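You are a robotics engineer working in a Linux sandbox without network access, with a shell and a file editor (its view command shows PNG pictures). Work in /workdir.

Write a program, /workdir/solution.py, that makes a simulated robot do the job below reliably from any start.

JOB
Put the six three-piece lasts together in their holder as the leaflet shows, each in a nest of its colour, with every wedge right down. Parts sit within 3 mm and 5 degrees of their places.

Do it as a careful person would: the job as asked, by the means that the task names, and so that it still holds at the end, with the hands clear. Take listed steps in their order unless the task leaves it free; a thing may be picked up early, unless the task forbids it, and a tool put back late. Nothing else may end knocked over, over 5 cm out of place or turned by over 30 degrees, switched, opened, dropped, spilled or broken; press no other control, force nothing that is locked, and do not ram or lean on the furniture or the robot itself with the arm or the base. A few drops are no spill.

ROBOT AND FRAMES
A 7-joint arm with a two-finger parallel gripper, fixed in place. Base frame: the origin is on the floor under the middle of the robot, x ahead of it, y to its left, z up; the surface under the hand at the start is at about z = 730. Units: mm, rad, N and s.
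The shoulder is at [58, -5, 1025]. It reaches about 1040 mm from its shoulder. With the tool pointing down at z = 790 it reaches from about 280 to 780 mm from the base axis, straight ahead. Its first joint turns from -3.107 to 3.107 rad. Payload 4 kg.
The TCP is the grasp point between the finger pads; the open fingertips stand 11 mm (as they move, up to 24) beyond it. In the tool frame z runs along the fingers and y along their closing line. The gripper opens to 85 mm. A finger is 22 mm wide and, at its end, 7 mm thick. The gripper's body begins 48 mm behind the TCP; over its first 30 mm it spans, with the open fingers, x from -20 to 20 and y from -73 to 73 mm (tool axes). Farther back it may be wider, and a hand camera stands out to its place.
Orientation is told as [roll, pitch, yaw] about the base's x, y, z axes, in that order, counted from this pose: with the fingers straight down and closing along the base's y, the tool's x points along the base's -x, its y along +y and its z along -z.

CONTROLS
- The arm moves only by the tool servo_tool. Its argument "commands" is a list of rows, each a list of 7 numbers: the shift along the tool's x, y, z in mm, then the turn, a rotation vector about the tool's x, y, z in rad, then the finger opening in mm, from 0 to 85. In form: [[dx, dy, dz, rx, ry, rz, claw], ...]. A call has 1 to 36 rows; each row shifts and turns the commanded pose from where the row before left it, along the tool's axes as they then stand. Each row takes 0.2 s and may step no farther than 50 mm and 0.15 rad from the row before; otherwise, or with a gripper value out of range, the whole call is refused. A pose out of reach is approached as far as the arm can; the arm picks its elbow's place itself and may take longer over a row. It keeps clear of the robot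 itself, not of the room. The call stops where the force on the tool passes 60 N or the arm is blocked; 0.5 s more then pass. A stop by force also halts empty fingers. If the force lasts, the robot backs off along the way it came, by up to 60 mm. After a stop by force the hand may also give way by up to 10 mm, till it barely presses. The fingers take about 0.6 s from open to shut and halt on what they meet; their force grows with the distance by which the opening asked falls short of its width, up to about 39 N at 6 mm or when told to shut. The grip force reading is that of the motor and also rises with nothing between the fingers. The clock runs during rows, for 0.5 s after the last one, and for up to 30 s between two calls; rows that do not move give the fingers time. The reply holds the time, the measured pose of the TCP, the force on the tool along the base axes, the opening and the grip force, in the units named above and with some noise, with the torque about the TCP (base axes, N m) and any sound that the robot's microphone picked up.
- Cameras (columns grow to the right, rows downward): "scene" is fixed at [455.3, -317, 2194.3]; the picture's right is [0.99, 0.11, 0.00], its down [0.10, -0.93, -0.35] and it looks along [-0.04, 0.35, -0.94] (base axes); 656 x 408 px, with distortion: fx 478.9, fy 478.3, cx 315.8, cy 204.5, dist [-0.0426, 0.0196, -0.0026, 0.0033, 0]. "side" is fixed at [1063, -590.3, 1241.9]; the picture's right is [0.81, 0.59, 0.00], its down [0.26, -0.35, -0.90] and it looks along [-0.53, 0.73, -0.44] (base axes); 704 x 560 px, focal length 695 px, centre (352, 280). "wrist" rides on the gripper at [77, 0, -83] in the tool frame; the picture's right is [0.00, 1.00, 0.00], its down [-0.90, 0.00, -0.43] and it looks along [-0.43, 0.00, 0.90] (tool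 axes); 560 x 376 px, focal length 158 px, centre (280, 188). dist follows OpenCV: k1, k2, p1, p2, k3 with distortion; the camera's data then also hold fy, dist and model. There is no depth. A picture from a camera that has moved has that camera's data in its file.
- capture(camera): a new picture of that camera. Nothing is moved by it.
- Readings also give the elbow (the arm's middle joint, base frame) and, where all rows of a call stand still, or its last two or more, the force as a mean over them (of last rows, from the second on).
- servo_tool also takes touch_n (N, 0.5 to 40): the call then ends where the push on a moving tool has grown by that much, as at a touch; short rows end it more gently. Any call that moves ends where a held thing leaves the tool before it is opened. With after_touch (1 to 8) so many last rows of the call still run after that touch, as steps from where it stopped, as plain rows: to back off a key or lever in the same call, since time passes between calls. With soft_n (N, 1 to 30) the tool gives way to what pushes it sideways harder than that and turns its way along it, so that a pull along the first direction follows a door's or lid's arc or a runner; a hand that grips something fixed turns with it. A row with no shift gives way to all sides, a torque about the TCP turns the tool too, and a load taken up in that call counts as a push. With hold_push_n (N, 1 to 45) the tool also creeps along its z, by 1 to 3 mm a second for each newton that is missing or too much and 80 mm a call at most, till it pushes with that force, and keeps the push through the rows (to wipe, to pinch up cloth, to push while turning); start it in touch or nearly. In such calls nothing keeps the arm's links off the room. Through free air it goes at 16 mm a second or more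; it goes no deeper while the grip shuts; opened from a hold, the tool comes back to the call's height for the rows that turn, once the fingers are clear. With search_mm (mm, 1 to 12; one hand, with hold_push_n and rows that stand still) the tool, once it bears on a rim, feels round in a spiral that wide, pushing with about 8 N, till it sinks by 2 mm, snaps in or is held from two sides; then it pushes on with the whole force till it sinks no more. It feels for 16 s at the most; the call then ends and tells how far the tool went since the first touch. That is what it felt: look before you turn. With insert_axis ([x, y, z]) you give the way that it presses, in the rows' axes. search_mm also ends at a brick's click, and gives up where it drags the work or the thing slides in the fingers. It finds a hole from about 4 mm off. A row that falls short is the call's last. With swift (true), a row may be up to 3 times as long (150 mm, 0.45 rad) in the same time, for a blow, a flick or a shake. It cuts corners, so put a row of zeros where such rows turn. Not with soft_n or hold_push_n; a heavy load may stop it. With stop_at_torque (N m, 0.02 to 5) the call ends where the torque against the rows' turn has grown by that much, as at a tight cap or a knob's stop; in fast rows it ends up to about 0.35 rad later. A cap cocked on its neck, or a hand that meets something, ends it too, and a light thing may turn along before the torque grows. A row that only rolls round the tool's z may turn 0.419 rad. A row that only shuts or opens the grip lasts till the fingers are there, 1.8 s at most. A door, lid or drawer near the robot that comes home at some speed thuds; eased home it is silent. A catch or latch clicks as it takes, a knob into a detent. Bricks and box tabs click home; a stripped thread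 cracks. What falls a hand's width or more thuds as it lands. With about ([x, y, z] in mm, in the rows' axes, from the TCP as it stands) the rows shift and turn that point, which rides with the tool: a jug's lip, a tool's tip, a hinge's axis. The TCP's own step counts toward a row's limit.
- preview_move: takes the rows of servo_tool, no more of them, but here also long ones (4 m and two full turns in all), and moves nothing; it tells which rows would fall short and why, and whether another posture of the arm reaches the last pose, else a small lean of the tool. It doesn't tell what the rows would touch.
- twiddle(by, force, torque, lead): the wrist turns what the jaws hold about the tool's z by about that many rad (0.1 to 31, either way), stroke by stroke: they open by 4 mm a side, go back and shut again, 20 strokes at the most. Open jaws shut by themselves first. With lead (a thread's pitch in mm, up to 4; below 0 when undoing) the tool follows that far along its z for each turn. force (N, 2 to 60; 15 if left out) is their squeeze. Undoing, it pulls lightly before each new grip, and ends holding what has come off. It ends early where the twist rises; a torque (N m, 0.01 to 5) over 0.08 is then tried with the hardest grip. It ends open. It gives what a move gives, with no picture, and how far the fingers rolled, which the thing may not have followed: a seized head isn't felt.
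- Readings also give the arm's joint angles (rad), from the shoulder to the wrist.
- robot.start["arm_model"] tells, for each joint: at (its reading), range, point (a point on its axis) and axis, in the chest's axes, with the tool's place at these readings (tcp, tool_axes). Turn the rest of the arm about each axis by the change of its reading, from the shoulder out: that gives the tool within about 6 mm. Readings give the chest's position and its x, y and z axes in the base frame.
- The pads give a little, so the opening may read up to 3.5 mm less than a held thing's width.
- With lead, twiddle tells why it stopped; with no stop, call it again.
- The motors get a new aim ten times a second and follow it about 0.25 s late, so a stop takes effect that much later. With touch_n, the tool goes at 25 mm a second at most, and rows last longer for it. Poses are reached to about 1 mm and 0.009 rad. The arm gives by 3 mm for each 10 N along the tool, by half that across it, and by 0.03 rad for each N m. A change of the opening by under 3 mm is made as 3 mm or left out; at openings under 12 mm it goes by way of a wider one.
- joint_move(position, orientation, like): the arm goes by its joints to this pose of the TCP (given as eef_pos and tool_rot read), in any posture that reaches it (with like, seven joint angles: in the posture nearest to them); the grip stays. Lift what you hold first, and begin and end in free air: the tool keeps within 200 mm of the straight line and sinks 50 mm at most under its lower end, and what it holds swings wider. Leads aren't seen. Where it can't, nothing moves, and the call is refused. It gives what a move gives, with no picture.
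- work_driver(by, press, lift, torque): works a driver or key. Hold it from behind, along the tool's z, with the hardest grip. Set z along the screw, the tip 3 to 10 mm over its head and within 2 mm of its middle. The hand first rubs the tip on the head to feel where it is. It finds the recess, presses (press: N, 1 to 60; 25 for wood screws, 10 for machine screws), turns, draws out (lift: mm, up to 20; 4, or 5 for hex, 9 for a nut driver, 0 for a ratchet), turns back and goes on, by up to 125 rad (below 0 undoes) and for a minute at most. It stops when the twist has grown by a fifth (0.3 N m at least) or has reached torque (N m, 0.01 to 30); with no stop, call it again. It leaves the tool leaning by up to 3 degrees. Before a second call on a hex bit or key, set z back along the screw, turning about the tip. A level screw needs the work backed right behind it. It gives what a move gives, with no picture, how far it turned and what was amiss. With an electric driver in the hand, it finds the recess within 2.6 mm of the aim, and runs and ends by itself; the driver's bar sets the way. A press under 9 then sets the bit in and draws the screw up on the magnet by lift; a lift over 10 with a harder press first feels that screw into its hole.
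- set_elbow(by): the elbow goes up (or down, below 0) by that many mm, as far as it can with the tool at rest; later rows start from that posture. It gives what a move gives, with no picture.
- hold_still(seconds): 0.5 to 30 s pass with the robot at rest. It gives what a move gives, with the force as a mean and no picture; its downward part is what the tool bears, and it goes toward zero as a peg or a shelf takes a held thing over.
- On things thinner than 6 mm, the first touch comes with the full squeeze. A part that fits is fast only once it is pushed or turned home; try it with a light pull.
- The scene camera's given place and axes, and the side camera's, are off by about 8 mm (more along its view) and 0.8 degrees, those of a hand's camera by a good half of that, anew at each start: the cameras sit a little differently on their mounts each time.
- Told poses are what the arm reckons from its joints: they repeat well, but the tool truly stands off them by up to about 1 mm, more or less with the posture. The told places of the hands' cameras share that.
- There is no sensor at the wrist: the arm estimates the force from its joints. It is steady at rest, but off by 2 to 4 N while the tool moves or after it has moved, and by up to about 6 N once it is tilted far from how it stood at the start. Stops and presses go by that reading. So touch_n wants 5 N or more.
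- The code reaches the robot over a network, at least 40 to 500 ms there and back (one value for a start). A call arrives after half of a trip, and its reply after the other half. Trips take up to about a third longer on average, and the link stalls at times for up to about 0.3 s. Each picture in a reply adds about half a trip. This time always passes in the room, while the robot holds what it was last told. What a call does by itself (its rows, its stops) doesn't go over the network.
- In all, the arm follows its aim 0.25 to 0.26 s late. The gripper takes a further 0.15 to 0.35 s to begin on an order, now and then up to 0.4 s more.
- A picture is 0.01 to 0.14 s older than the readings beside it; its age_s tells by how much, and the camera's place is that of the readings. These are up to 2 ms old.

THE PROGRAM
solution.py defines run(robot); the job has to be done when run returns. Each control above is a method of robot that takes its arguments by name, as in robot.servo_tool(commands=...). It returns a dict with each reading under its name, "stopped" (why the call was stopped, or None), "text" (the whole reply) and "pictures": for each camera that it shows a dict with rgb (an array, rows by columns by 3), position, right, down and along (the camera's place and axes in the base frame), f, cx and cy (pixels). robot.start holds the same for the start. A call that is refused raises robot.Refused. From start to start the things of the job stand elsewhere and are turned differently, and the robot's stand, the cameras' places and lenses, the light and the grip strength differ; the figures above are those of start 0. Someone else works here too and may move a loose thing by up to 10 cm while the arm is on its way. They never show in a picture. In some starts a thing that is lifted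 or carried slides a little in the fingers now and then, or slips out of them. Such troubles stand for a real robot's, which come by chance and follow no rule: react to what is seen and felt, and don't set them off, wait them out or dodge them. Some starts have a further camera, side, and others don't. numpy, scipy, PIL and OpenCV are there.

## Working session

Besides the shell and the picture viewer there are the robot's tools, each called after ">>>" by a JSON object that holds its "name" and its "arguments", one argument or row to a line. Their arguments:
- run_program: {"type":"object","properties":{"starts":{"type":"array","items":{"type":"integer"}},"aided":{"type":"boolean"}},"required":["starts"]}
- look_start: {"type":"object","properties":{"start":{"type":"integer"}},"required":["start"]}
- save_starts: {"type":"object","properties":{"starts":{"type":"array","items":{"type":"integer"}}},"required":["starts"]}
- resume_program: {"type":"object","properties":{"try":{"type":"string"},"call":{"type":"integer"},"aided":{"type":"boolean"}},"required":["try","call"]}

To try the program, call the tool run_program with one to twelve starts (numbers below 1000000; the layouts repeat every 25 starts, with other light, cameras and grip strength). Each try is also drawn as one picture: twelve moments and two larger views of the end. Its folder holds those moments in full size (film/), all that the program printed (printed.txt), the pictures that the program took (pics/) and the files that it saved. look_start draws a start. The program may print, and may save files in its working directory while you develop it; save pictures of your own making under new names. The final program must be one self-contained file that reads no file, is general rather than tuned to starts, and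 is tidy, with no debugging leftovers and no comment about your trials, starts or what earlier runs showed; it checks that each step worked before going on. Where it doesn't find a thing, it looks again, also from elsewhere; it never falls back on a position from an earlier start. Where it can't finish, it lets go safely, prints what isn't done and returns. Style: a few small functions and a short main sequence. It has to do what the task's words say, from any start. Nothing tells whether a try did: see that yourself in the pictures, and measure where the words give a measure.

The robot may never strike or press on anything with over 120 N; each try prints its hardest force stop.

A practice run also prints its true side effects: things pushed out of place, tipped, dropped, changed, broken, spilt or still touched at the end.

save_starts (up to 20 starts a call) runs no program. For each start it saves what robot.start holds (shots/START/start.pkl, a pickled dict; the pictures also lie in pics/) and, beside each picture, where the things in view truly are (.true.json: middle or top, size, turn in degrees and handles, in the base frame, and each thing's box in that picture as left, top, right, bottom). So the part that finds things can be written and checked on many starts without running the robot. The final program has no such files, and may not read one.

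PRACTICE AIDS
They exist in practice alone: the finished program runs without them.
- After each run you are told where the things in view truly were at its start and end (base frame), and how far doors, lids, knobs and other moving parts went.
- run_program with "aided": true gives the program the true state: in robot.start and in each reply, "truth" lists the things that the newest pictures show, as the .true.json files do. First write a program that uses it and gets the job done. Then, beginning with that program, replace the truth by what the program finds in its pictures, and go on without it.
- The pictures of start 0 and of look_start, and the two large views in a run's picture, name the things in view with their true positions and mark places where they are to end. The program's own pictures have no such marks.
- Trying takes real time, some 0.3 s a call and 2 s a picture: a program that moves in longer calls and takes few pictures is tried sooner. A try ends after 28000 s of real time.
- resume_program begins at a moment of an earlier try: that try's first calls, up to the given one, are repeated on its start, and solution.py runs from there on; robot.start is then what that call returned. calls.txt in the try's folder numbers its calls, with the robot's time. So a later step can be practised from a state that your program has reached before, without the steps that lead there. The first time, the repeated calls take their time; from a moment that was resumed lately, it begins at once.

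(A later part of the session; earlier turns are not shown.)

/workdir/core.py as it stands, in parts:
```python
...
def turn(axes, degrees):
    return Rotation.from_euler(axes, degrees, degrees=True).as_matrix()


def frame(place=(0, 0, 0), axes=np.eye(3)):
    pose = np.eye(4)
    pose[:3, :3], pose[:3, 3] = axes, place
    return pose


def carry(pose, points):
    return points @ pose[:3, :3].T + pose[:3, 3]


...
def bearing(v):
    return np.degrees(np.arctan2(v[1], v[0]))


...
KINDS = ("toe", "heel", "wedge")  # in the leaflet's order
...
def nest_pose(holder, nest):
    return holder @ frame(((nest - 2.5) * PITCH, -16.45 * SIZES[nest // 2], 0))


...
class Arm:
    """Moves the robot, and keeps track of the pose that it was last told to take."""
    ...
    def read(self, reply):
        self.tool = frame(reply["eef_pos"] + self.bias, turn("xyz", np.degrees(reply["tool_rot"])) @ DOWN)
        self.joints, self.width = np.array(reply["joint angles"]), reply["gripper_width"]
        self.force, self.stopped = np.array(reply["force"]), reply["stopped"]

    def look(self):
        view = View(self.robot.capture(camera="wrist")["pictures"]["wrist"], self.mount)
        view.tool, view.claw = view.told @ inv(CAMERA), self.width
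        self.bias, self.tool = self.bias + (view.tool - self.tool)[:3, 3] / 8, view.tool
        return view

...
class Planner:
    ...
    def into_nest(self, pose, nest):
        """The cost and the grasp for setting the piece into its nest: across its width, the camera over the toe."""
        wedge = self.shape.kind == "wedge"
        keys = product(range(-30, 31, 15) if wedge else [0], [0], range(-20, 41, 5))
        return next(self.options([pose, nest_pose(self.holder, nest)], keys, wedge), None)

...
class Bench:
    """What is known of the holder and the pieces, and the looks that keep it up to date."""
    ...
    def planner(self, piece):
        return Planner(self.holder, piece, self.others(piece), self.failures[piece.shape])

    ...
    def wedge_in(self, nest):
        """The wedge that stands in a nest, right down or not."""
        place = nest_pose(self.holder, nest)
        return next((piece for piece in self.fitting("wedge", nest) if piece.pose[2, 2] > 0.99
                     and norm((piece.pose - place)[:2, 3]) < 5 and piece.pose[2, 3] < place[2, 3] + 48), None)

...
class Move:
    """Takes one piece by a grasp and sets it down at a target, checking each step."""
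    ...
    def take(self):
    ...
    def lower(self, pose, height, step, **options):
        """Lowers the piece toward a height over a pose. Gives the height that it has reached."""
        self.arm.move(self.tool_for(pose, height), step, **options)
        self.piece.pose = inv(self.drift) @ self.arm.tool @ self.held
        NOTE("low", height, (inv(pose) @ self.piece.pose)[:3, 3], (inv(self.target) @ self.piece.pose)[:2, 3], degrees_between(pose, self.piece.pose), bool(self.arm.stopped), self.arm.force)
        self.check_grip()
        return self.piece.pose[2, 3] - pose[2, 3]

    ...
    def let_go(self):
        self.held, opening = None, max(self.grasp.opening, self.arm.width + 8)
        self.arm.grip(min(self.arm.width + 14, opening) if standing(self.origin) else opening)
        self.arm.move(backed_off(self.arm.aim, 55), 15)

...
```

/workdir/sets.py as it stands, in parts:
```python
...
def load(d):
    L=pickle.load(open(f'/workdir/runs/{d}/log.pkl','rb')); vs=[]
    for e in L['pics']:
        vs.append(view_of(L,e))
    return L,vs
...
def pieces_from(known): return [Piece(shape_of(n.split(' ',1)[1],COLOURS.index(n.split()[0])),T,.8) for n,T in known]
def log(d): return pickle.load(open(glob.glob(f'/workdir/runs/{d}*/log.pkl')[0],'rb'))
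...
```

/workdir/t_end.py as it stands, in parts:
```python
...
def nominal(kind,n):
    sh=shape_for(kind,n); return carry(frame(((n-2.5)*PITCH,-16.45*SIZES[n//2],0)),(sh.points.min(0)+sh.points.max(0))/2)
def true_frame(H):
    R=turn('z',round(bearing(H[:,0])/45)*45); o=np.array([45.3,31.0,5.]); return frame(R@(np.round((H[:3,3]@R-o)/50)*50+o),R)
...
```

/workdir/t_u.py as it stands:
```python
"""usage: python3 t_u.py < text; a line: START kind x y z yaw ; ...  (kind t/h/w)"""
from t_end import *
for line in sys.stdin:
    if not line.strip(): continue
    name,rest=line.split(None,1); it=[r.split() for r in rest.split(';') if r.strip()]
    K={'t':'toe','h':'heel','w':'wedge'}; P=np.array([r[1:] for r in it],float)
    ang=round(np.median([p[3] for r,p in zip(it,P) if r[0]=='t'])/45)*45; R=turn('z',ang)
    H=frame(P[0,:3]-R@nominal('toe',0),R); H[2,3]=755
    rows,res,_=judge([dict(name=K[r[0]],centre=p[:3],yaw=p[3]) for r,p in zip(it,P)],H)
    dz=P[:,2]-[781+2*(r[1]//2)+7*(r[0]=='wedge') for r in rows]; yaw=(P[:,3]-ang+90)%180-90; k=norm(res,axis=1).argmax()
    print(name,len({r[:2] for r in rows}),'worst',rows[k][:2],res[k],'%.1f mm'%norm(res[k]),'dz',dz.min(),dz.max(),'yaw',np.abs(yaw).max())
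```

>>> {"name": "run_program", "arguments": {
  "starts": [300,301,302,303,304,305]
}}

```text
start 300: the program ran to its end; ended at 927 s after 568 calls; force stops 0; side effects: none; picture: runs/037_start300/film.png
truly, at the start (base frame, mm): left last toe middle [313.0, 614.0, 763.0], turned -156.0 degrees; last heel middle [804.0, -162.0, 765.0], turned -70.0 degrees; last wedge middle [578.0, 133.0, 772.0], turned 179.0 degrees; right last toe middle [882.0, -83.0, 765.0], turned 83.0 degrees; last heel middle [108.0, 477.0, 756.0], turned 75.0 degrees; last wedge middle [425.0, 282.0, 772.0], turned -99.0 degrees; left last toe middle [888.0, 66.0, 767.0], turned 168.0 degrees; last heel middle [315.0, 291.0, 767.0], turned 96.0 degrees; last wedge middle [411.0, 122.0, 774.0], turned -33.0 degrees; right last toe middle [247.0, 541.0, 766.0], turned -138.0 degrees; last heel middle [535.0, 6.0, 767.0], turned -17.0 degrees; last wedge middle [641.0, 35.0, 774.0], turned 120.0 degrees; left last toe middle [687.0, -78.0, 769.0], turned 74.0 degrees; last heel middle [260.0, 329.0, 769.0], turned -45.0 degrees; last wedge middle [490.0, 67.0, 776.0], turned 121.0 degrees; right last toe middle [432.0, 532.0, 769.0], turned -42.0 degrees
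truly, at the end (base frame, mm): left last toe middle [492.0, 438.0, 781.0], turned -45.0 degrees; last heel middle [445.0, 391.0, 781.0], turned -45.0 degrees; last wedge middle [522.0, 351.0, 788.0], turned 135.0 degrees; right last toe middle [550.0, 380.0, 781.0], turned -45.0 degrees; last heel middle [503.0, 332.0, 781.0], turned -45.0 degrees; last wedge middle [463.0, 410.0, 788.0], turned -45.0 degrees; left last toe middle [611.0, 322.0, 783.0], turned -44.0 degrees; last heel middle [560.0, 270.0, 783.0], turned -44.0 degrees; last wedge middle [638.0, 233.0, 790.0], turned -44.0 degrees; right last toe middle [668.0, 265.0, 783.0], turned -45.0 degrees; last heel middle [617.0, 212.0, 783.0], turned -44.0 degrees; last wedge middle [580.0, 291.0, 790.0], turned 136.0 degrees; left last toe middle [728.0, 205.0, 785.0], turned -45.0 degrees; last heel middle [674.0, 152.0, 785.0], turned -45.0 degrees; last wedge middle [756.0, 114.0, 792.0], turned 135.0 degrees; right last toe middle [787.0, 148.0, 785.0], turned -44.0 degrees
All six lasts are in their nests.

start 301: the program ran to its end; ended at 855 s after 516 calls; force stops 0; side effects: none; picture: runs/037_start301/film.png
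truly, at the start (base frame, mm): left last toe middle [722.0, 455.0, 765.0], turned -163.0 degrees; last heel middle [741.0, -319.0, 765.0], turned 98.0 degrees; last wedge middle [525.0, 42.0, 772.0], turned -145.0 degrees; right last toe middle [472.0, -386.0, 756.0], turned 165.0 degrees; last heel middle [468.0, 590.0, 756.0], turned 74.0 degrees; last wedge middle [530.0, 255.0, 772.0], turned -91.0 degrees; left last toe middle [556.0, -208.0, 767.0], turned 14.0 degrees; last heel middle [548.0, 325.0, 767.0], turned 67.0 degrees; last wedge middle [465.0, 145.0, 774.0], turned -95.0 degrees; right last toe middle [566.0, 538.0, 767.0], turned 145.0 degrees; last heel middle [416.0, -143.0, 767.0], turned -140.0 degrees; last wedge middle [536.0, -25.0, 774.0], turned 22.0 degrees; left last toe middle [662.0, -405.0, 760.0], turned -64.0 degrees; last heel middle [418.0, 452.0, 769.0], turned -155.0 degrees; last wedge middle [465.0, 65.0, 776.0], turned -86.0 degrees; right last toe middle [543.0, 422.0, 769.0], turned -73.0 degrees
truly, at the end (base frame, mm): left last toe middle [707.0, 312.0, 781.0], turned -89.0 degrees; last heel middle [639.0, 312.0, 781.0], turned -89.0 degrees; last wedge middle [666.0, 312.0, 788.0], turned -89.0 degrees; right last toe middle [706.0, 230.0, 781.0], turned -90.0 degrees; last heel middle [639.0, 230.0, 781.0], turned -90.0 degrees; last wedge middle [666.0, 230.0, 788.0], turned -90.0 degrees; left last toe middle [709.0, 146.0, 783.0], turned -90.0 degrees; last heel middle [637.0, 146.0, 783.0], turned -88.0 degrees; last wedge middle [665.0, 63.0, 790.0], turned -90.0 degrees; right last toe middle [708.0, 64.0, 783.0], turned -90.0 degrees; last heel middle [636.0, 63.0, 783.0], turned -90.0 degrees; last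 wedge middle [666.0, 147.0, 790.0], turned 90.0 degrees; left last toe middle [712.0, -21.0, 785.0], turned -90.0 degrees; last heel middle [634.0, -19.0, 785.0], turned -91.0 degrees; last wedge middle [665.0, -102.0, 792.0], turned -89.0 degrees; right last toe middle [712.0, -102.0, 785.0], turned -90.0 degrees
All six lasts are in their nests.

start 302: the program ran to its end; ended at 950 s after 617 calls; force stops 0; side effects: none; picture: runs/037_start302/film.png
truly, at the start (base frame, mm): left last toe middle [627.0, 116.0, 765.0], turned -25.0 degrees; last heel middle [483.0, -681.0, 756.0], turned 68.0 degrees; last wedge middle [430.0, -270.0, 772.0], turned -90.0 degrees; right last toe middle [615.0, -509.0, 765.0], turned -92.0 degrees; last heel middle [334.0, 169.0, 765.0], turned -104.0 degrees; last wedge middle [405.0, -59.0, 772.0], turned -93.0 degrees; left last toe middle [601.0, -658.0, 764.0], turned -24.0 degrees; last heel middle [353.0, 35.0, 767.0], turned -147.0 degrees; last wedge middle [326.0, -158.0, 774.0], turned 100.0 degrees; right last toe middle [508.0, 121.0, 767.0], turned -85.0 degrees; last heel middle [337.0, -432.0, 767.0], turned 5.0 degrees; last wedge middle [416.0, -363.0, 774.0], turned 155.0 degrees; left last toe middle [491.0, -511.0, 769.0], turned -91.0 degrees; last heel middle [406.0, 137.0, 769.0], turned 132.0 degrees; last wedge middle [328.0, -245.0, 776.0], turned -100.0 degrees; right last toe middle [504.0, 248.0, 769.0], turned -49.0 degrees
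truly, at the end (base frame, mm): left last toe middle [608.0, 11.0, 781.0], turned -90.0 degrees; last heel middle [540.0, 11.0, 781.0], turned -90.0 degrees; last wedge middle [567.0, 12.0, 788.0], turned -90.0 degrees; right last toe middle [608.0, -70.0, 781.0], turned -90.0 degrees; last heel middle [541.0, -71.0, 781.0], turned -90.0 degrees; last wedge middle [568.0, -71.0, 788.0], turned -90.0 degrees; left last toe middle [609.0, -154.0, 783.0], turned -90.0 degrees; last heel middle [538.0, -153.0, 783.0], turned -90.0 degrees; last wedge middle [566.0, -153.0, 790.0], turned 90.0 degrees; right last toe middle [609.0, -235.0, 783.0], turned -89.0 degrees; last heel middle [536.0, -237.0, 783.0], turned -89.0 degrees; last wedge middle [566.0, -237.0, 790.0], turned -89.0 degrees; left last toe middle [612.0, -321.0, 785.0], turned -91.0 degrees; last heel middle [534.0, -320.0, 785.0], turned -91.0 degrees; last wedge middle [565.0, -320.0, 792.0], turned -90.0 degrees; right last toe middle [612.0, -402.0, 785.0], turned -90.0 degrees
The blue left toe was not moved as planned: it slipped.
The yellow right toe was not moved as planned: things are not where they were.
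The yellow left toe was not moved as planned: it slipped.
The green heel was not moved as planned: it slipped.
The green wedge was not moved as planned: it slipped.
All six lasts are in their nests.

start 303: the program ran to its end; ended at 896 s after 536 calls; force stops 0; side effects: none; picture: runs/037_start303/film.png
truly, at the start (base frame, mm): left last toe middle [263.0, 437.0, 765.0], turned -154.0 degrees; last heel middle [845.0, 58.0, 765.0], turned 9.0 degrees; last wedge middle [530.0, 148.0, 772.0], turned -45.0 degrees; right last toe middle [837.0, -43.0, 765.0], turned 33.0 degrees; last heel middle [242.0, 535.0, 765.0], turned 50.0 degrees; last wedge middle [347.0, 313.0, 772.0], turned 170.0 degrees; left last toe middle [951.0, -33.0, 758.0], turned 70.0 degrees; last heel middle [302.0, 270.0, 767.0], turned 31.0 degrees; last wedge middle [382.0, 168.0, 774.0], turned -157.0 degrees; right last toe middle [153.0, 580.0, 758.0], turned 139.0 degrees; last heel middle [602.0, -32.0, 767.0], turned -18.0 degrees; last wedge middle [571.0, 98.0, 774.0], turned -160.0 degrees; left last toe middle [710.0, -18.0, 769.0], turned -142.0 degrees; last heel middle [209.0, 644.0, 760.0], turned 26.0 degrees; last wedge middle [444.0, 103.0, 776.0], turned 145.0 degrees; right last toe middle [339.0, 554.0, 769.0], turned -55.0 degrees
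truly, at the end (base frame, mm): left last toe middle [457.0, 473.0, 781.0], turned -45.0 degrees; last heel middle [409.0, 427.0, 781.0], turned -45.0 degrees; last wedge middle [486.0, 386.0, 788.0], turned -45.0 degrees; right last toe middle [514.0, 415.0, 781.0], turned -44.0 degrees; last heel middle [466.0, 367.0, 781.0], turned -48.0 degrees; last wedge middle [428.0, 445.0, 788.0], turned 135.0 degrees; left last toe middle [576.0, 357.0, 783.0], turned -45.0 degrees; last heel middle [525.0, 307.0, 783.0], turned -45.0 degrees; last wedge middle [545.0, 328.0, 790.0], turned 135.0 degrees; right last toe middle [633.0, 299.0, 783.0], turned -45.0 degrees; last heel middle [583.0, 247.0, 783.0], turned -45.0 degrees; last wedge middle [603.0, 268.0, 790.0], turned -45.0 degrees; left last toe middle [694.0, 240.0, 785.0], turned -46.0 degrees; last heel middle [698.0, 129.0, 785.0], turned -44.0 degrees; last wedge middle [660.0, 209.0, 792.0], turned 134.0 degrees; right last toe middle [752.0, 184.0, 785.0], turned -45.0 degrees
All six lasts are in their nests.

start 304: the program ran to its end; ended at 850 s after 552 calls; force stops 0; side effects: none; picture: runs/037_start304/film.png
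truly, at the start (base frame, mm): left last toe middle [638.0, -162.0, 765.0], turned -19.0 degrees; last heel middle [192.0, -614.0, 765.0], turned 27.0 degrees; last wedge middle [325.0, -424.0, 772.0], turned -135.0 degrees; right last toe middle [32.0, -680.0, 762.0], turned 0.0 degrees; last heel middle [676.0, 19.0, 756.0], turned 178.0 degrees; last wedge middle [471.0, -242.0, 772.0], turned -133.0 degrees; left last toe middle [192.0, -844.0, 763.0], turned 139.0 degrees; last heel middle [451.0, -152.0, 767.0], turned -110.0 degrees; last wedge middle [342.0, -254.0, 774.0], turned 120.0 degrees; right last toe middle [901.0, -174.0, 758.0], turned -75.0 degrees; last heel middle [151.0, -486.0, 767.0], turned 29.0 degrees; last wedge middle [260.0, -442.0, 774.0], turned -29.0 degrees; left last toe middle [73.0, -808.0, 760.0], turned 96.0 degrees; last heel middle [511.0, -82.0, 769.0], turned -127.0 degrees; last wedge middle [283.0, -359.0, 776.0], turned -81.0 degrees; right last toe middle [772.0, -41.0, 760.0], turned 106.0 degrees
truly, at the end (base frame, mm): left last toe middle [650.0, -350.0, 781.0], turned -135.0 degrees; last heel middle [603.0, -303.0, 781.0], turned -135.0 degrees; last wedge middle [622.0, -321.0, 788.0], turned -135.0 degrees; right last toe middle [592.0, -408.0, 781.0], turned -136.0 degrees; last heel middle [545.0, -361.0, 781.0], turned -135.0 degrees; last wedge middle [563.0, -380.0, 788.0], turned -135.0 degrees; left last toe middle [533.0, -470.0, 783.0], turned -134.0 degrees; last heel middle [425.0, -477.0, 783.0], turned -135.0 degrees; last wedge middle [445.0, -497.0, 790.0], turned 45.0 degrees; right last toe middle [476.0, -527.0, 783.0], turned -135.0 degrees; last heel middle [482.0, -417.0, 783.0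], turned -136.0 degrees; last wedge middle [503.0, -438.0, 790.0], turned 44.0 degrees; left last toe middle [418.0, -588.0, 785.0], turned -135.0 degrees; last heel middle [304.0, -593.0, 785.0], turned -135.0 degrees; last wedge middle [326.0, -614.0, 792.0], turned -135.0 degrees; right last toe middle [360.0, -646.0, 785.0], turned -135.0 degrees
All six lasts are in their nests.

start 305: the program ran to its end; ended at 957 s after 617 calls; force stops 0; side effects: none; picture: runs/037_start305/film.png
truly, at the start (base frame, mm): left last toe middle [344.0, 629.0, 765.0], turned 22.0 degrees; last heel middle [745.0, -87.0, 765.0], turned -94.0 degrees; last wedge middle [576.0, 124.0, 772.0], turned -158.0 degrees; right last toe middle [893.0, 67.0, 765.0], turned 1.0 degrees; last heel middle [191.0, 561.0, 747.0], turned -141.0 degrees; last wedge middle [407.0, 272.0, 772.0], turned -46.0 degrees; left last toe middle [947.0, -52.0, 764.0], turned -4.0 degrees; last heel middle [355.0, 197.0, 767.0], turned -49.0 degrees; last wedge middle [438.0, 148.0, 774.0], turned -50.0 degrees; right last toe middle [284.0, 439.0, 767.0], turned 42.0 degrees; last heel middle [571.0, -35.0, 767.0], turned -96.0 degrees; last wedge middle [588.0, 57.0, 774.0], turned 148.0 degrees; left last toe middle [827.0, -23.0, 769.0], turned 56.0 degrees; last heel middle [234.0, 595.0, 750.0], turned -140.0 degrees; last wedge middle [467.0, 55.0, 776.0], turned 72.0 degrees; right last toe middle [432.0, 532.0, 769.0], turned -42.0 degrees
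truly, at the end (base frame, mm): left last toe middle [491.0, 438.0, 781.0], turned -47.0 degrees; last heel middle [503.0, 333.0, 781.0], turned -46.0 degrees; last wedge middle [461.0, 411.0, 788.0], turned -47.0 degrees; right last toe middle [550.0, 380.0, 781.0], turned -45.0 degrees; last heel middle [442.0, 390.0, 781.0], turned -41.0 degrees; last wedge middle [522.0, 351.0, 788.0], turned -45.0 degrees; left last toe middle [611.0, 322.0, 783.0], turned -45.0 degrees; last heel middle [618.0, 212.0, 783.0], turned -45.0 degrees; last wedge middle [638.0, 233.0, 790.0], turned -44.0 degrees; right last toe middle [667.0, 264.0, 783.0], turned -44.0 degrees; last heel middle [558.0, 271.0, 783.0], turned -45.0 degrees; last wedge middle [579.0, 292.0, 790.0], turned 135.0 degrees; left last toe middle [730.0, 206.0, 785.0], turned -45.0 degrees; last heel middle [733.0, 92.0, 785.0], turned -44.0 degrees; last wedge middle [754.0, 115.0, 792.0], turned 135.0 degrees; right last toe middle [786.0, 148.0, 785.0], turned -45.0 degrees
All six lasts are in their nests.
```

```bash
cd /workdir; export OMP_NUM_THREADS=1 OPENBLAS_NUM_THREADS=1; cat > ends.txt <<'E'
300 t 492 438 781 -45;h 445 391 781 -45;w 522 351 788 135;t 550 380 781 -45;h 503 332 781 -45;w 463 410 788 -45;t 611 322 783 -44;h 560 270 783 -44;w 638 233 790 -44;t 668 265 783 -45;h 617 212 783 -44;w 580 291 790 136;t 728 205 785 -45;h 674 152 785 -45;w 756 114 792 135;t 787 148 785 -44
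301 t 707 312 781 -89;h 639 312 781 -89;w 666 312 788 -89;t 706 230 781 -90;h 639 230 781 -90;w 666 230 788 -90;t 709 146 783 -90;h 637 146 783 -88;w 665 63 790 -90;t 708 64 783 -90;h 636 63 783 -90;w 666 147 790 90;t 712 -21 785 -90;h 634 -19 785 -91;w 665 -102 792 -89;t 712 -102 785 -90
302 t 608 11 781 -90;h 540 11 781 -90;w 567 12 788 -90;t 608 -70 781 -90;h 541 -71 781 -90;w 568 -71 788 -90;t 609 -154 783 -90;h 538 -153 783 -90;w 566 -153 790 90;t 609 -235 783 -89;h 536 -237 783 -89;w 566 -237 790 -89;t 612 -321 785 -91;h 534 -320 785 -91;w 565 -320 792 -90;t 612 -402 785 -90
303 t 457 473 781 -45;h 409 427 781 -45;w 486 386 788 -45;t 514 415 781 -44;h 466 367 781 -48;w 428 445 788 135;t 576 357 783 -45;h 525 307 783 -45;w 545 328 790 135;t 633 299 783 -45;h 583 247 783 -45;w 603 268 790 -45;t 694 240 785 -46;h 698 129 785 -44;w 660 209 792 134;t 752 184 785 -45
304 t 650 -350 781 -135;h 603 -303 781 -135;w 622 -321 788 -135;t 592 -408 781 -136;h 545 -361 781 -135;w 563 -380 788 -135;t 533 -470 783 -134;h 425 -477 783 -135;w 445 -497 790 45;t 476 -527 783 -135;h 482 -417 783 -136;w 503 -438 790 44;t 418 -588 785 -135;h 304 -593 785 -135;w 326 -614 792 -135;t 360 -646 785 -135
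305 t 491 438 781 -47;h 503 333 781 -46;w 461 411 788 -47;t 550 380 781 -45;h 442 390 781 -41;w 522 351 788 -45;t 611 322 783 -45;h 618 212 783 -45;w 638 233 790 -44;t 667 264 783 -44;h 558 271 783 -45;w 579 292 790 135;t 730 206 785 -45;h 733 92 785 -44;w 754 115 792 135;t 786 148 785 -45
E
python3 t_u.py < ends.txt; ls runs/037_start305 runs/037_start305/film; ls runs/037_start305/pics | tail -4
```

```text
300 16 worst ('toe', 3) [-1.5   1.29] 2.0 mm dz 0.0 0.0 yaw 1.0
301 16 worst ('toe', 5) [-0.73  1.55] 1.7 mm dz 0.0 0.0 yaw 2.0
302 16 worst ('toe', 0) [1.19 1.27] 1.7 mm dz 0.0 0.0 yaw 1.0
303 16 worst ('toe', 5) [-1.1   1.41] 1.8 mm dz 0.0 0.0 yaw 3.0
304 16 worst ('heel', 2) [ 0.31 -1.98] 2.0 mm dz 0.0 0.0 yaw 1.0
305 16 worst ('heel', 0) [-0.66 -2.05] 2.2 mm dz 0.0 0.0 yaw 4.0
runs/037_start305:
calls.txt
film
film.png
pics
printed.txt
solution.py

runs/037_start305/film:
00_0s.png
01_28s.png
02_65s.png
03_87s.png
04_172s.png
05_225s.png
06_314s.png
07_391s.png
08_540s.png
09_685s.png
10_888s.png
11_957s.png
664_wrist.json
664_wrist.png
666_wrist.json
666_wrist.png
```

View /workdir/runs/037_start305/film.png

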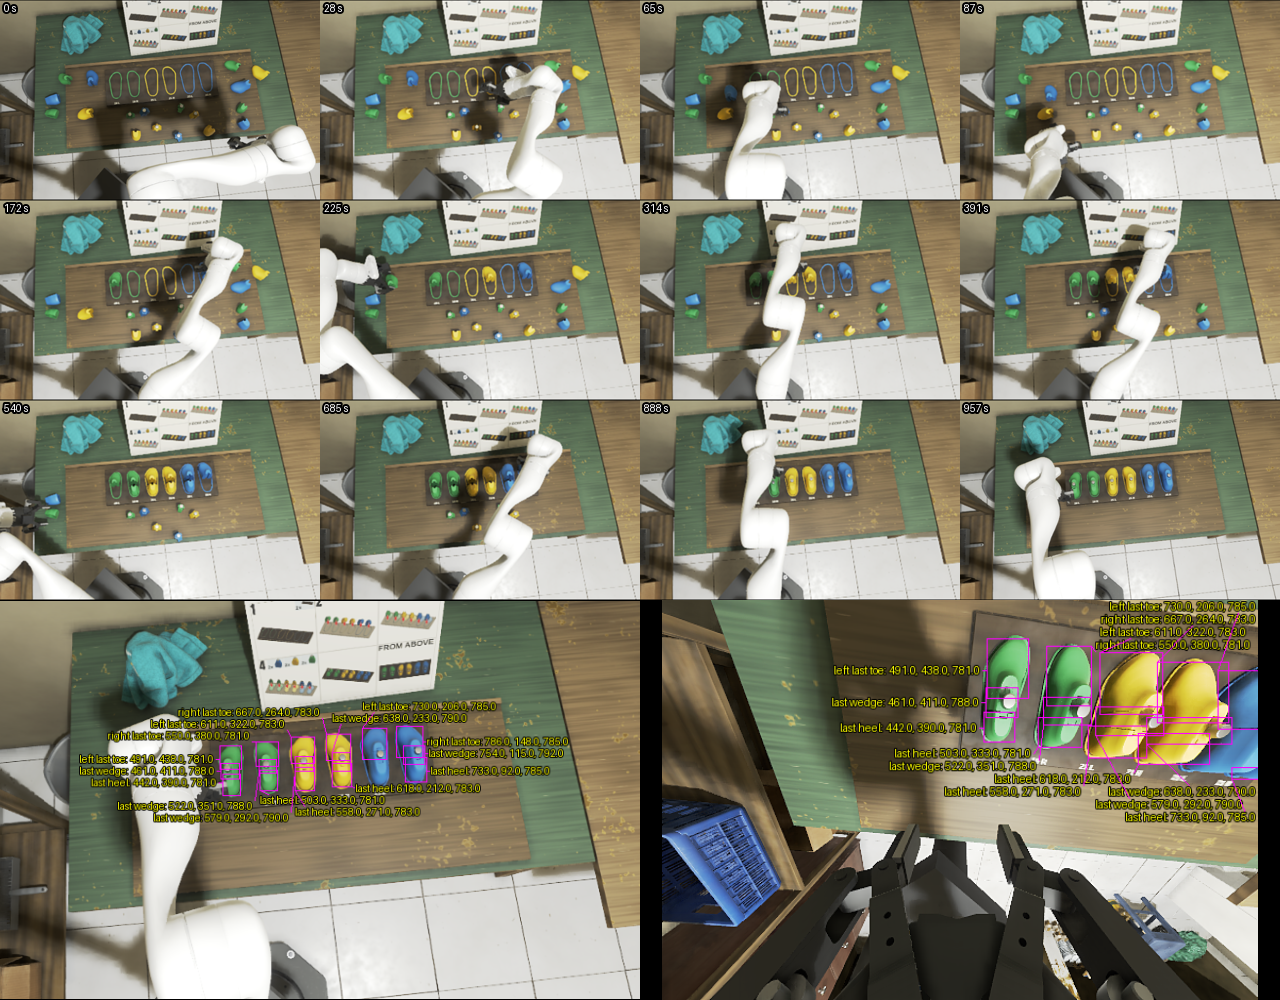

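```bash
cd /workdir && export OMP_NUM_THREADS=1 OPENBLAS_NUM_THREADS=1; cat > t_rel.py <<'E'
from t_end import *
rows=[]
for d in sorted(sum([glob.glob(f'runs/{p}*') for p in sys.argv[1:]],[])):
    if 'All six' not in open(d+'/printed.txt').read(): continue
    L=pickle.load(open(d+'/log.pkl','rb')); H=L['holder']; T=true_frame(H); done={}; before={}
    for k,e in enumerate(L['pics']):
        tr={}
        for t in e['truth']:
            kind=t['name'].split()[-1]
            for n in range(6):
                c=carry(inv(T),np.array(t['centre'],float))-nominal(kind,n)
                if norm(c[:2])<6 and abs(c[2])<4: tr[kind,n]=(c[0],c[1],(t['yaw']-bearing(T[:,0])+90)%180-90)
        for n in range(6):
            if n in done: continue
            if all((kd,n) in tr for kd in KINDS): done[n]=[tr[kd,n] for kd in KINDS]
            elif ('wedge',n) not in tr and ('heel',n) in tr and ('toe',n) in tr: before[n]=[tr['toe',n],tr['heel',n]]
    for n in done:
        if n in before: rows.append((d[5:],n,np.array(done[n]),np.array(before[n])))
pickle.dump(rows,open('rel.pkl','wb'))
for p in sys.argv[1:]:
    rs=[r for r in rows if r[0].startswith(p)]
    print(p,len(rs),'heel-wedge',sorted(Counter(int(round(r[2][1,2]-r[2][2,2])) for r in rs).items()),'toe-wedge',sorted(Counter(int(round(r[2][0,2]-r[2][2,2])) for r in rs).items()))
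for r in rows:
    if abs(r[2][1,2]-r[2][2,2])>=2.5: print(r[0],r[1],'before t,h',r[3][0],r[3][1],'after t,h,w',*r[2])
E
python3 t_rel.py 023 026 027 030 036; tail -75 runs/037_start305/calls.txt | awk '{printf "%s:%s ", $2, substr($4,1,1)}'
```

```text
023 26 heel-wedge [(0, 20), (1, 6)] toe-wedge [(-2, 1), (-1, 2), (0, 18), (1, 4), (5, 1)]
026 26 heel-wedge [(-2, 1), (-1, 5), (0, 17), (1, 3)] toe-wedge [(-3, 1), (-1, 6), (0, 15), (1, 2), (2, 1), (3, 1)]
027 26 heel-wedge [(-1, 2), (0, 22), (1, 2)] toe-wedge [(-1, 3), (0, 15), (1, 7), (2, 1)]
030 28 heel-wedge [(-5, 1), (-4, 1), (-1, 5), (0, 16), (1, 5)] toe-wedge [(-2, 2), (-1, 1), (0, 23), (1, 2)]
036 28 heel-wedge [(-2, 2), (-1, 1), (0, 19), (1, 5), (3, 1)] toe-wedge [(-1, 3), (0, 22), (1, 1), (2, 2)]
030_start70 0 before t,h [0.88 1.38 0.  ] [ 0.55 -0.84  1.  ] after t,h,w [1.58 0.67 1.  ] [-0.15 -1.55 -5.  ] [1.26 0.48 0.  ]
030_start70 3 before t,h [-0.29 -0.33 -1.  ] [ 0.71 -0.27  1.  ] after t,h,w [-0.29  1.08  1.  ] [ 1.42 -2.39 -1.  ] [0.71 0.02 3.  ]
036_start74 3 before t,h [ 0.42 -0.13  0.  ] [ 0.01 -1.48  0.  ] after t,h,w [-1.    1.29 -1.  ] [-1.41 -0.06  2.  ] [-1.41  0.22 -1.  ]
851.3:c 852.2:s 853.9:s 855.1:s 856.3:s 856.4:c 860.4:s 860.5:c 862.0:s 862.1:c 863.3:s 866.7:s 867.7:s 868.9:s 870.1:s 871.3:s 872.5:s 873.5:s 874.5:s 875.5:s 876.5:s 877.5:s 878.9:s 880.1:s 881.5:s 885.3:s 885.4:c 887.9:s 888.0:c 890.5:s 890.6:c 893.0:s 893.1:c 895.6:s 895.7:c 898.0:s 898.1:c 900.6:s 900.7:c 903.2:s 903.3:c 905.8:s 905.9:c 908.4:s 908.5:c 918.7:s 918.8:c 919.7:s 922.4:s 924.3:s 925.9:s 927.1:s 928.5:s 928.6:c 930.5:s 930.6:c 932.5:s 932.6:c 934.2:s 934.3:c 936.0:s 936.1:c 938.2:s 938.3:c 940.2:s 940.3:c 942.0:s 942.1:c 943.7:s 943.8:c 945.5:s 945.6:c 947.3:s 947.4:c 956.5:s 
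```

```bash
cd /workdir && export OMP_NUM_THREADS=1 OPENBLAS_NUM_THREADS=1; python3 - <<'E'
import pickle,numpy as np
np.set_printoptions(precision=1,suppress=True,linewidth=200)
rows=pickle.load(open('rel.pkl','rb'))
for p in (('023',),('026',),('027',),('030','036')):
    rs=[r for r in rows if r[0].startswith(p)]; A=np.array([r[2] for r in rs]); B=np.array([r[3] for r in rs])
    g=A[:,2,1]-A[:,1,1]; gt=A[:,0,1]-A[:,2,1]
    print(p,'gap heel-wedge',g.mean().round(2),g.std().round(2),np.sort(g)[-6:],'toe-wedge',gt.mean().round(2),gt.std().round(2),'before gap',(B[:,0,1]-B[:,1,1]).mean().round(2), 'heel moved',(A[:,1]-B[:,1]).mean(0),(A[:,1]-B[:,1]).std(0),'toe moved',(A[:,0]-B[:,0]).mean(0),(A[:,0]-B[:,0]).std(0))
E
cat xw.py | head -40; diff <(sed -n '/def set_down/,/def let_go/p' src_027/70_hands.py) <(sed -n '/def set_down/,/def let_go/p' src/70_hands.py)
```

```text
('023',) gap heel-wedge 0.55 0.6 [1.  1.  1.3 1.7 1.7 1.7] toe-wedge 1.13 0.85 before gap -0.28 heel moved [ 0.1 -0.9  0.1] [0.8 1.2 0.9] toe moved [-0.   1.1  0.5] [0.4 0.9 0.8]
('026',) gap heel-wedge 0.9 0.74 [1.7 1.7 1.7 2.  2.  2.7] toe-wedge 0.83 0.86 before gap 1.0 heel moved [ 0.2  0.2 -0.1] [0.8 1.  0.9] toe moved [-0.1  0.9  0.3] [0.6 1.1 0.8]
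('027',) gap heel-wedge 0.29 0.49 [0.7 1.  1.  1.  1.  1.1] toe-wedge 0.84 0.75 before gap 0.73 heel moved [ 0.4 -0.1  0.3] [0.8 0.8 1.1] toe moved [0.1 0.3 0.2] [0.5 0.7 1.1]
('030', '036') gap heel-wedge 0.5 0.72 [1.7 1.8 1.8 2.  2.4 2.4] toe-wedge 0.53 0.54 before gap 0.87 heel moved [0.2 0.2 0. ] [0.8 1.  1.4] toe moved [-0.2  0.4  0.2] [0.7 0.8 0.9]
import sys; sys.path.insert(0,'/workdir')
from t_end import *
import core,json
def run(robot):
    V=json.load(open('/workdir/variant.json'))
    robot=Rec(robot); L=log(V['run']); k=V['pic']-1; nest=V['nest']
    arm=Arm(robot); arm.mount=L['mount']; b=Bench(arm); b.holder=L['holder']; b.pieces=pieces_from(L['pics'][k]['known']); arm.claw=0
    b.fillings.update(product(KINDS[:2],range(6)))
    H=L['holder']; _,_,x=judge(L['pics'][-1]['truth'],H); H=true_frame(H)
    place=nest_pose(b.holder,nest)
    w=min((p for p in b.pieces if p.shape is shape_for('wedge',nest)),key=lambda p:norm((p.pose-place)[:2,3]))
    v=View(robot.start['pictures']['wrist'],arm.mount); v.tool,v.claw=v.told@inv(CAMERA),arm.width
    m=Move(b,w,Grasp(np.eye(4),14,34,0),place,nest); m.held=inv(v.tool)@w.pose; told=v.tool; m.check_hold(b.anchor(v))
    toe,heel=(b.occupant(kind,nest) for kind in KINDS[:2]); home=glide(toe.pose,heel.pose,2)[0]
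    home=told@inv(v.tool)@frame((*home[:2,3],place[2,3]),turn('z',bearing(home[:,0])))
    print('toe',(inv(place)@toe.pose)[:3,3],'heel',(inv(place)@heel.pose)[:3,3],'home',(inv(place)@home)[:3,3])
    views=[]
    def rep(tag):
        views.append(arm.look()); s=[]
        for t in sorted(robot.truth,key=lambda t:t['name'][-2:]):
            kind=t['name'].split()[-1]; c=carry(inv(H),np.array(t['centre'],float))-nominal(kind,nest)
            if norm(c[:2])<12: s.append(f"{kind[0]}{c.round(1)}t{t['tilt']}")
        loc=inv(place)@arm.tool@m.held if m.held is not None else np.eye(4)
        print(tag,loc[:3,3].round(1),'%.1f'%np.degrees(loc[1,2]),(arm.force@place[:3,:3]).round(),*s)
    exec(open('/workdir/'+V['code']).read(),globals(),dict(locals()))
    pickle.dump([v.rgb for v in views],open('views.pkl','wb'))
2,6c2,10
<         """Sets a toe a little ahead and a heel a little back, so that the wedge binds only when it is nearly down."""
<         room = 0.7 if self.piece.shape.kind == "toe" else -0.6
<         target = self.bring(22) @ self.target @ frame((0, room, 0))
<         self.arm.move(self.tool_for(target, 7), 8)
<         self.lower(target, -3, 1.2, touch_n=6)
---
>         """Sets a toe a little ahead and a heel a little back, so that the wedge binds only when it is nearly down.
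>         Beside a wedge, they are only slid into place."""
>         seat = self.target @ frame((0, 0.9 if self.piece.shape.kind == "toe" else -0.5, 0))
>         if self.piece in self.bench.wedged_pieces():
>             self.lower(seat, 0, 0.5)
>         else:
>             self.bring(22)
>             self.arm.move(self.tool_for(seat, 7), 8)
>             self.lower(seat, -3, 1.2, touch_n=6)
12,14c16,19
<         toe, heel = (self.bench.occupant(kind, self.nest) for kind in KINDS[:2])
<         home = glide(toe.pose, heel.pose, 2)[0]
<         home = self.bring(top + 14) @ frame((*home[:2, 3], self.target[2, 3]), turn("z", bearing(home[:, 0])))
---
>         toe, heel = self.bench.mates(self.nest)
>         between = glide(toe.pose, heel.pose, 2)[0]
>         home = frame((*between[:2, 3], self.target[2, 3]), turn("z", bearing(between[:, 0])))
>         self.bring(top + 14)
23,25c28,30
<         What the arm gives way sideways is made up for."""
<         aim, height = home, (self.arm.tool @ self.held - home)[2, 3]
<         for goal in np.r_[np.arange(height - 10, -3, -10), np.arange(-7, -50, -7)]:
---
>         What the arm gives way sideways is made up for. Easing off, it draws the wedge to the middle of the nest."""
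>         aim, height = home, (self.piece.pose - home)[2, 3]
>         for goal in np.r_[np.arange(height - 8, 0, -8), np.arange(-4, -50, -4)]:
28c33
<             if (goal < -10 and height < 2 and before - height < 0.7) or self.arm.force[2] > 42:
---
>             if (goal < -10 and height < 2 and before - height < 0.5) or self.arm.force[2] > 42:
30c35
<         self.arm.move(self.tool_for(home, height - 1), 8)
---
>         self.lower(self.target @ frame((0, 0.5, 0)), height - 0.5, 5)
```

```bash
cd /workdir && cp solution.py final_037.py && cat > xd.py <<'E'
import sys; sys.path.insert(0,'/workdir')
from t_end import *
import core,os
def run(robot):
    L=log('030_start70'); robot=Rec(robot)
    arm=Arm(robot); arm.mount=L['mount']; b=Bench(arm); b.holder=L['holder']; b.pieces=pieces_from(L['known']); b.fillings.update(product(KINDS,range(6)))
    H=true_frame(b.holder)
    def rep(tag,nest):
        arm.look(); s=[]
        for t in sorted(robot.truth,key=lambda t:t['name'][-2:]):
            kind=t['name'].split()[-1]; c=carry(inv(H),np.array(t['centre'],float))-nominal(kind,nest)
            if norm(c[:2])<14: s.append(f"{kind[0]}{c.round(1)}y{(t['yaw']-bearing(H[:,0])+90)%180-90:.0f}t{t['tilt']}")
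        print(nest,tag,(arm.force@H[:3,:3]).round(),*s,robot.last.get('sounds',''))
    for nest in (0,3,1):
        w=b.wedge_in(nest); place=nest_pose(b.holder,nest)
        m=Move(b,w,b.planner(w).into_nest(w.pose,nest)[1],place,nest); m.take(); rep('grip',nest)
        for tag,p,h in (('fwd3',frame((0,3,0)),0),('mid',frame(),0),('yaw+5',frame(axes=turn('z',5)),0),('mid',frame(),0),('up6',frame(),6),('down',frame(),-5),('mid',frame(),0)):
            m.lower(place@p,h,1); rep(tag,nest)
        m.let_go(); rep('free',nest)
E
cp xd.py solution.py
```

```text
(no output)
```

>>> {"name": "resume_program", "arguments": {
  "try": "030_start70",
  "call": 666,
  "aided": true
}}

```text
start 70: the program ran to its end; ended at 1076 s after 69 calls; force stops 0; side effects: none; picture: runs/038_start70/film.png
truly, at the start (base frame, mm): left last toe middle [194.0, 646.0, 756.0], turned 104.0 degrees; last heel middle [909.0, 29.0, 765.0], turned 68.0 degrees; last wedge middle [520.0, 109.0, 772.0], turned -48.0 degrees; right last toe middle [795.0, 75.0, 765.0], turned -47.0 degrees; last heel middle [189.0, 530.0, 765.0], turned -8.0 degrees; last wedge middle [336.0, 272.0, 772.0], turned -46.0 degrees; left last toe middle [908.0, -106.0, 758.0], turned -179.0 degrees; last heel middle [252.0, 276.0, 767.0], turned 108.0 degrees; last wedge middle [368.0, 148.0, 774.0], turned -50.0 degrees; right last toe middle [274.0, 445.0, 767.0], turned -40.0 degrees; last heel middle [580.0, -65.0, 767.0], turned 117.0 degrees; last wedge middle [585.0, 34.0, 774.0], turned -67.0 degrees; left last toe middle [755.0, -31.0, 769.0], turned 69.0 degrees; last heel middle [197.0, 319.0, 769.0], turned -20.0 degrees; last wedge middle [390.0, 70.0, 776.0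], turned -138.0 degrees; right last toe middle [310.0, 558.0, 769.0], turned 63.0 degrees
truly, at the end (base frame, mm): left last toe middle [420.0, 436.0, 781.0], turned -45.0 degrees; last heel middle [372.0, 389.0, 781.0], turned -45.0 degrees; last wedge middle [391.0, 408.0, 788.0], turned -45.0 degrees; right last toe middle [478.0, 380.0, 781.0], turned -44.0 degrees; last heel middle [431.0, 331.0, 781.0], turned -44.0 degrees; last wedge middle [450.0, 350.0, 788.0], turned -44.0 degrees; left last toe middle [540.0, 322.0, 783.0], turned -45.0 degrees; last heel middle [489.0, 272.0, 783.0], turned -46.0 degrees; last wedge middle [509.0, 291.0, 790.0], turned -45.0 degrees; right last toe middle [598.0, 265.0, 783.0], turned -44.0 degrees; last heel middle [546.0, 213.0, 783.0], turned -48.0 degrees; last wedge middle [568.0, 233.0, 790.0], turned -45.0 degrees; left last toe middle [658.0, 205.0, 785.0], turned -45.0 degrees; last heel middle [604.0, 151.0, 785.0], turned -45.0 degrees; last wedge middle [625.0, 173.0, 792.0], turned -45.0 degrees; right last toe middle [716.0, 146.0, 785.0], turned -45.0 degrees
0 grip [0. 1. 0.] h[-0.9 -0.8  0.3]y-4t0 w[ 0.6 -0.2  0.4]y-1t1 t[0.9 1.4 0.3]y0t0 
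0 fwd3 [ 0. -1. -0.] h[-0.9 -0.8  0.3]y-4t0 w[0.6 1.2 2.4]y0t2 t[0.9 2.8 1.3]y0t1 
0 mid [ 1.  1. -0.] h[-0.9 -0.8  0.3]y-4t0 w[ 0.6 -0.2  1.4]y0t1 t[0.9 1.4 0.3]y1t0 
0 yaw+5 [2. 0. 1.] h[ 2.  -2.3  0.3]y0t1 w[ 1.3 -0.9  2.4]y4t2 t[-2.  -0.   1.3]y4t1 
0 mid [-0.  1. -0.] h[ 0.6 -2.3  0.3]y1t0 w[-0.2 -0.9  1.4]y0t1 t[ 0.2 -0.7  1.3]y0t1 
0 up6 [ 1.  1. -0.] h[ 0.6 -2.3  0.3]y1t0 w[-0.2 -0.9  8.4]y0t1 t[ 0.9 -0.   7.3]y0t1 
0 down [ 1. -0.  4.] h[ 0.6 -2.3  0.3]y1t0 w[ 0.6 -0.2  0.4]y0t1 t[ 0.9 -0.   0.3]y0t0 
0 mid [-0.  0. -0.] h[ 0.6 -2.3  0.3]y1t0 w[-0.2 -0.9  2.4]y0t1 t[ 0.9 -0.   2.3]y0t0 
0 free [1. 2. 1.] h[ 0.6 -2.3  0.3]y0t0 w[ 0.6 -1.6  0.4]y0t1 t[ 0.9 -1.5  0.3]y0t0 
3 grip [1. 1. 1.] h[-0.7 -1.7  0.6]y-1t1 w[-0.7  0.   0.7]y2t1 t[-1.   1.8  0.6]y0t0 
3 fwd3 [ 1. -2.  0.] h[-0.7 -0.3  0.6]y-2t1 w[0.  2.1 0.7]y1t0 t[-0.3  2.5  0.6]y1t1 
3 mid [-0. -0. -0.] h[-0.7 -1.7  0.6]y-2t1 w[ 0.  -0.7  1.7]y1t0 t[-0.3  1.1  0.6]y1t0 
3 yaw+5 [ 1.  2. -2.] h[ 1.4 -2.4  1.6]y3t1 w[ 0.  -0.7  1.7]y6t0 t[-1.   1.8  0.6]y0t0 
3 mid [ 0.  2. -0.] h[-0.7 -1.7  1.6]y-2t1 w[ 0.  -0.7  1.7]y1t0 t[-1.   1.8  0.6]y0t0 
3 up6 [ 0.  2. -2.] h[-0.7 -1.7  7.6]y-2t1 w[ 0.  -0.7  7.7]y1t0 t[-1.   1.8  0.6]y0t0 
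3 down [0. 2. 7.] h[-0.7 -1.7  0.6]y-2t0 w[0.  0.7 0.7]y1t0 t[-1.   1.8  0.6]y0t0 
3 mid [ 1.  1. -1.] h[-0.7 -1.7  2.6]y-2t0 w[0.7 0.  1.7]y1t0 t[-1.   1.8  0.6]y0t0 
3 free [ 0.  3. -0.] h[-1.4 -1.   0.6]y-3t0 w[0.  0.7 0.7]y0t0 t[-1.   1.8  0.6]y1t0 
1 grip [ 1.  3. -0.] h[ 0.1 -0.1  0.3]y0t0 w[0.1 0.5 0.4]y1t1 t[-0.2  0.7  0.3]y1t0 
1 fwd3 [ 0. -0. -2.] h[0.1 1.3 0.3]y1t0 w[0.1 1.9 1.4]y1t0 t[-0.2  2.1  0.3]y1t0 
1 mid [-1.  1. -2.] h[ 0.8 -0.8  1.3]y1t1 w[ 0.1 -0.9  1.4]y1t0 t[-0.2  0.7  0.3]y1t0 
1 yaw+5 [ 1. -2.  0.] h[ 2.3 -0.8  1.3]y5t0 w[ 0.1 -0.9  1.4]y6t0 t[-0.9  1.4  0.3]y0t0 
1 mid [-1.  2. -1.] h[ 0.8 -0.8  0.3]y0t1 w[ 0.1 -0.9  1.4]y1t0 t[-0.2  0.7  0.3]y0t0 
1 up6 [0. 0. 0.] h[ 0.8 -0.8  7.3]y0t1 w[ 0.1 -0.9  7.4]y1t0 t[-0.2  0.7  0.3]y0t0 
1 down [ 1. -1.  5.] h[ 0.1 -0.1  0.3]y0t0 w[0.1 0.5 0.4]y1t0 t[-0.2  0.7  0.3]y0t0 
1 mid [ 1.  2. -2.] h[ 0.8 -0.8  0.3]y1t0 w[ 0.1 -0.9  2.4]y1t0 t[-0.9 -0.   2.3]y0t0 
1 free [ 1. -1. -0.] h[ 0.1 -1.5  0.3]y1t0 w[ 0.1 -0.9  0.4]y1t1 t[-0.9 -0.   0.3]y1t0
```

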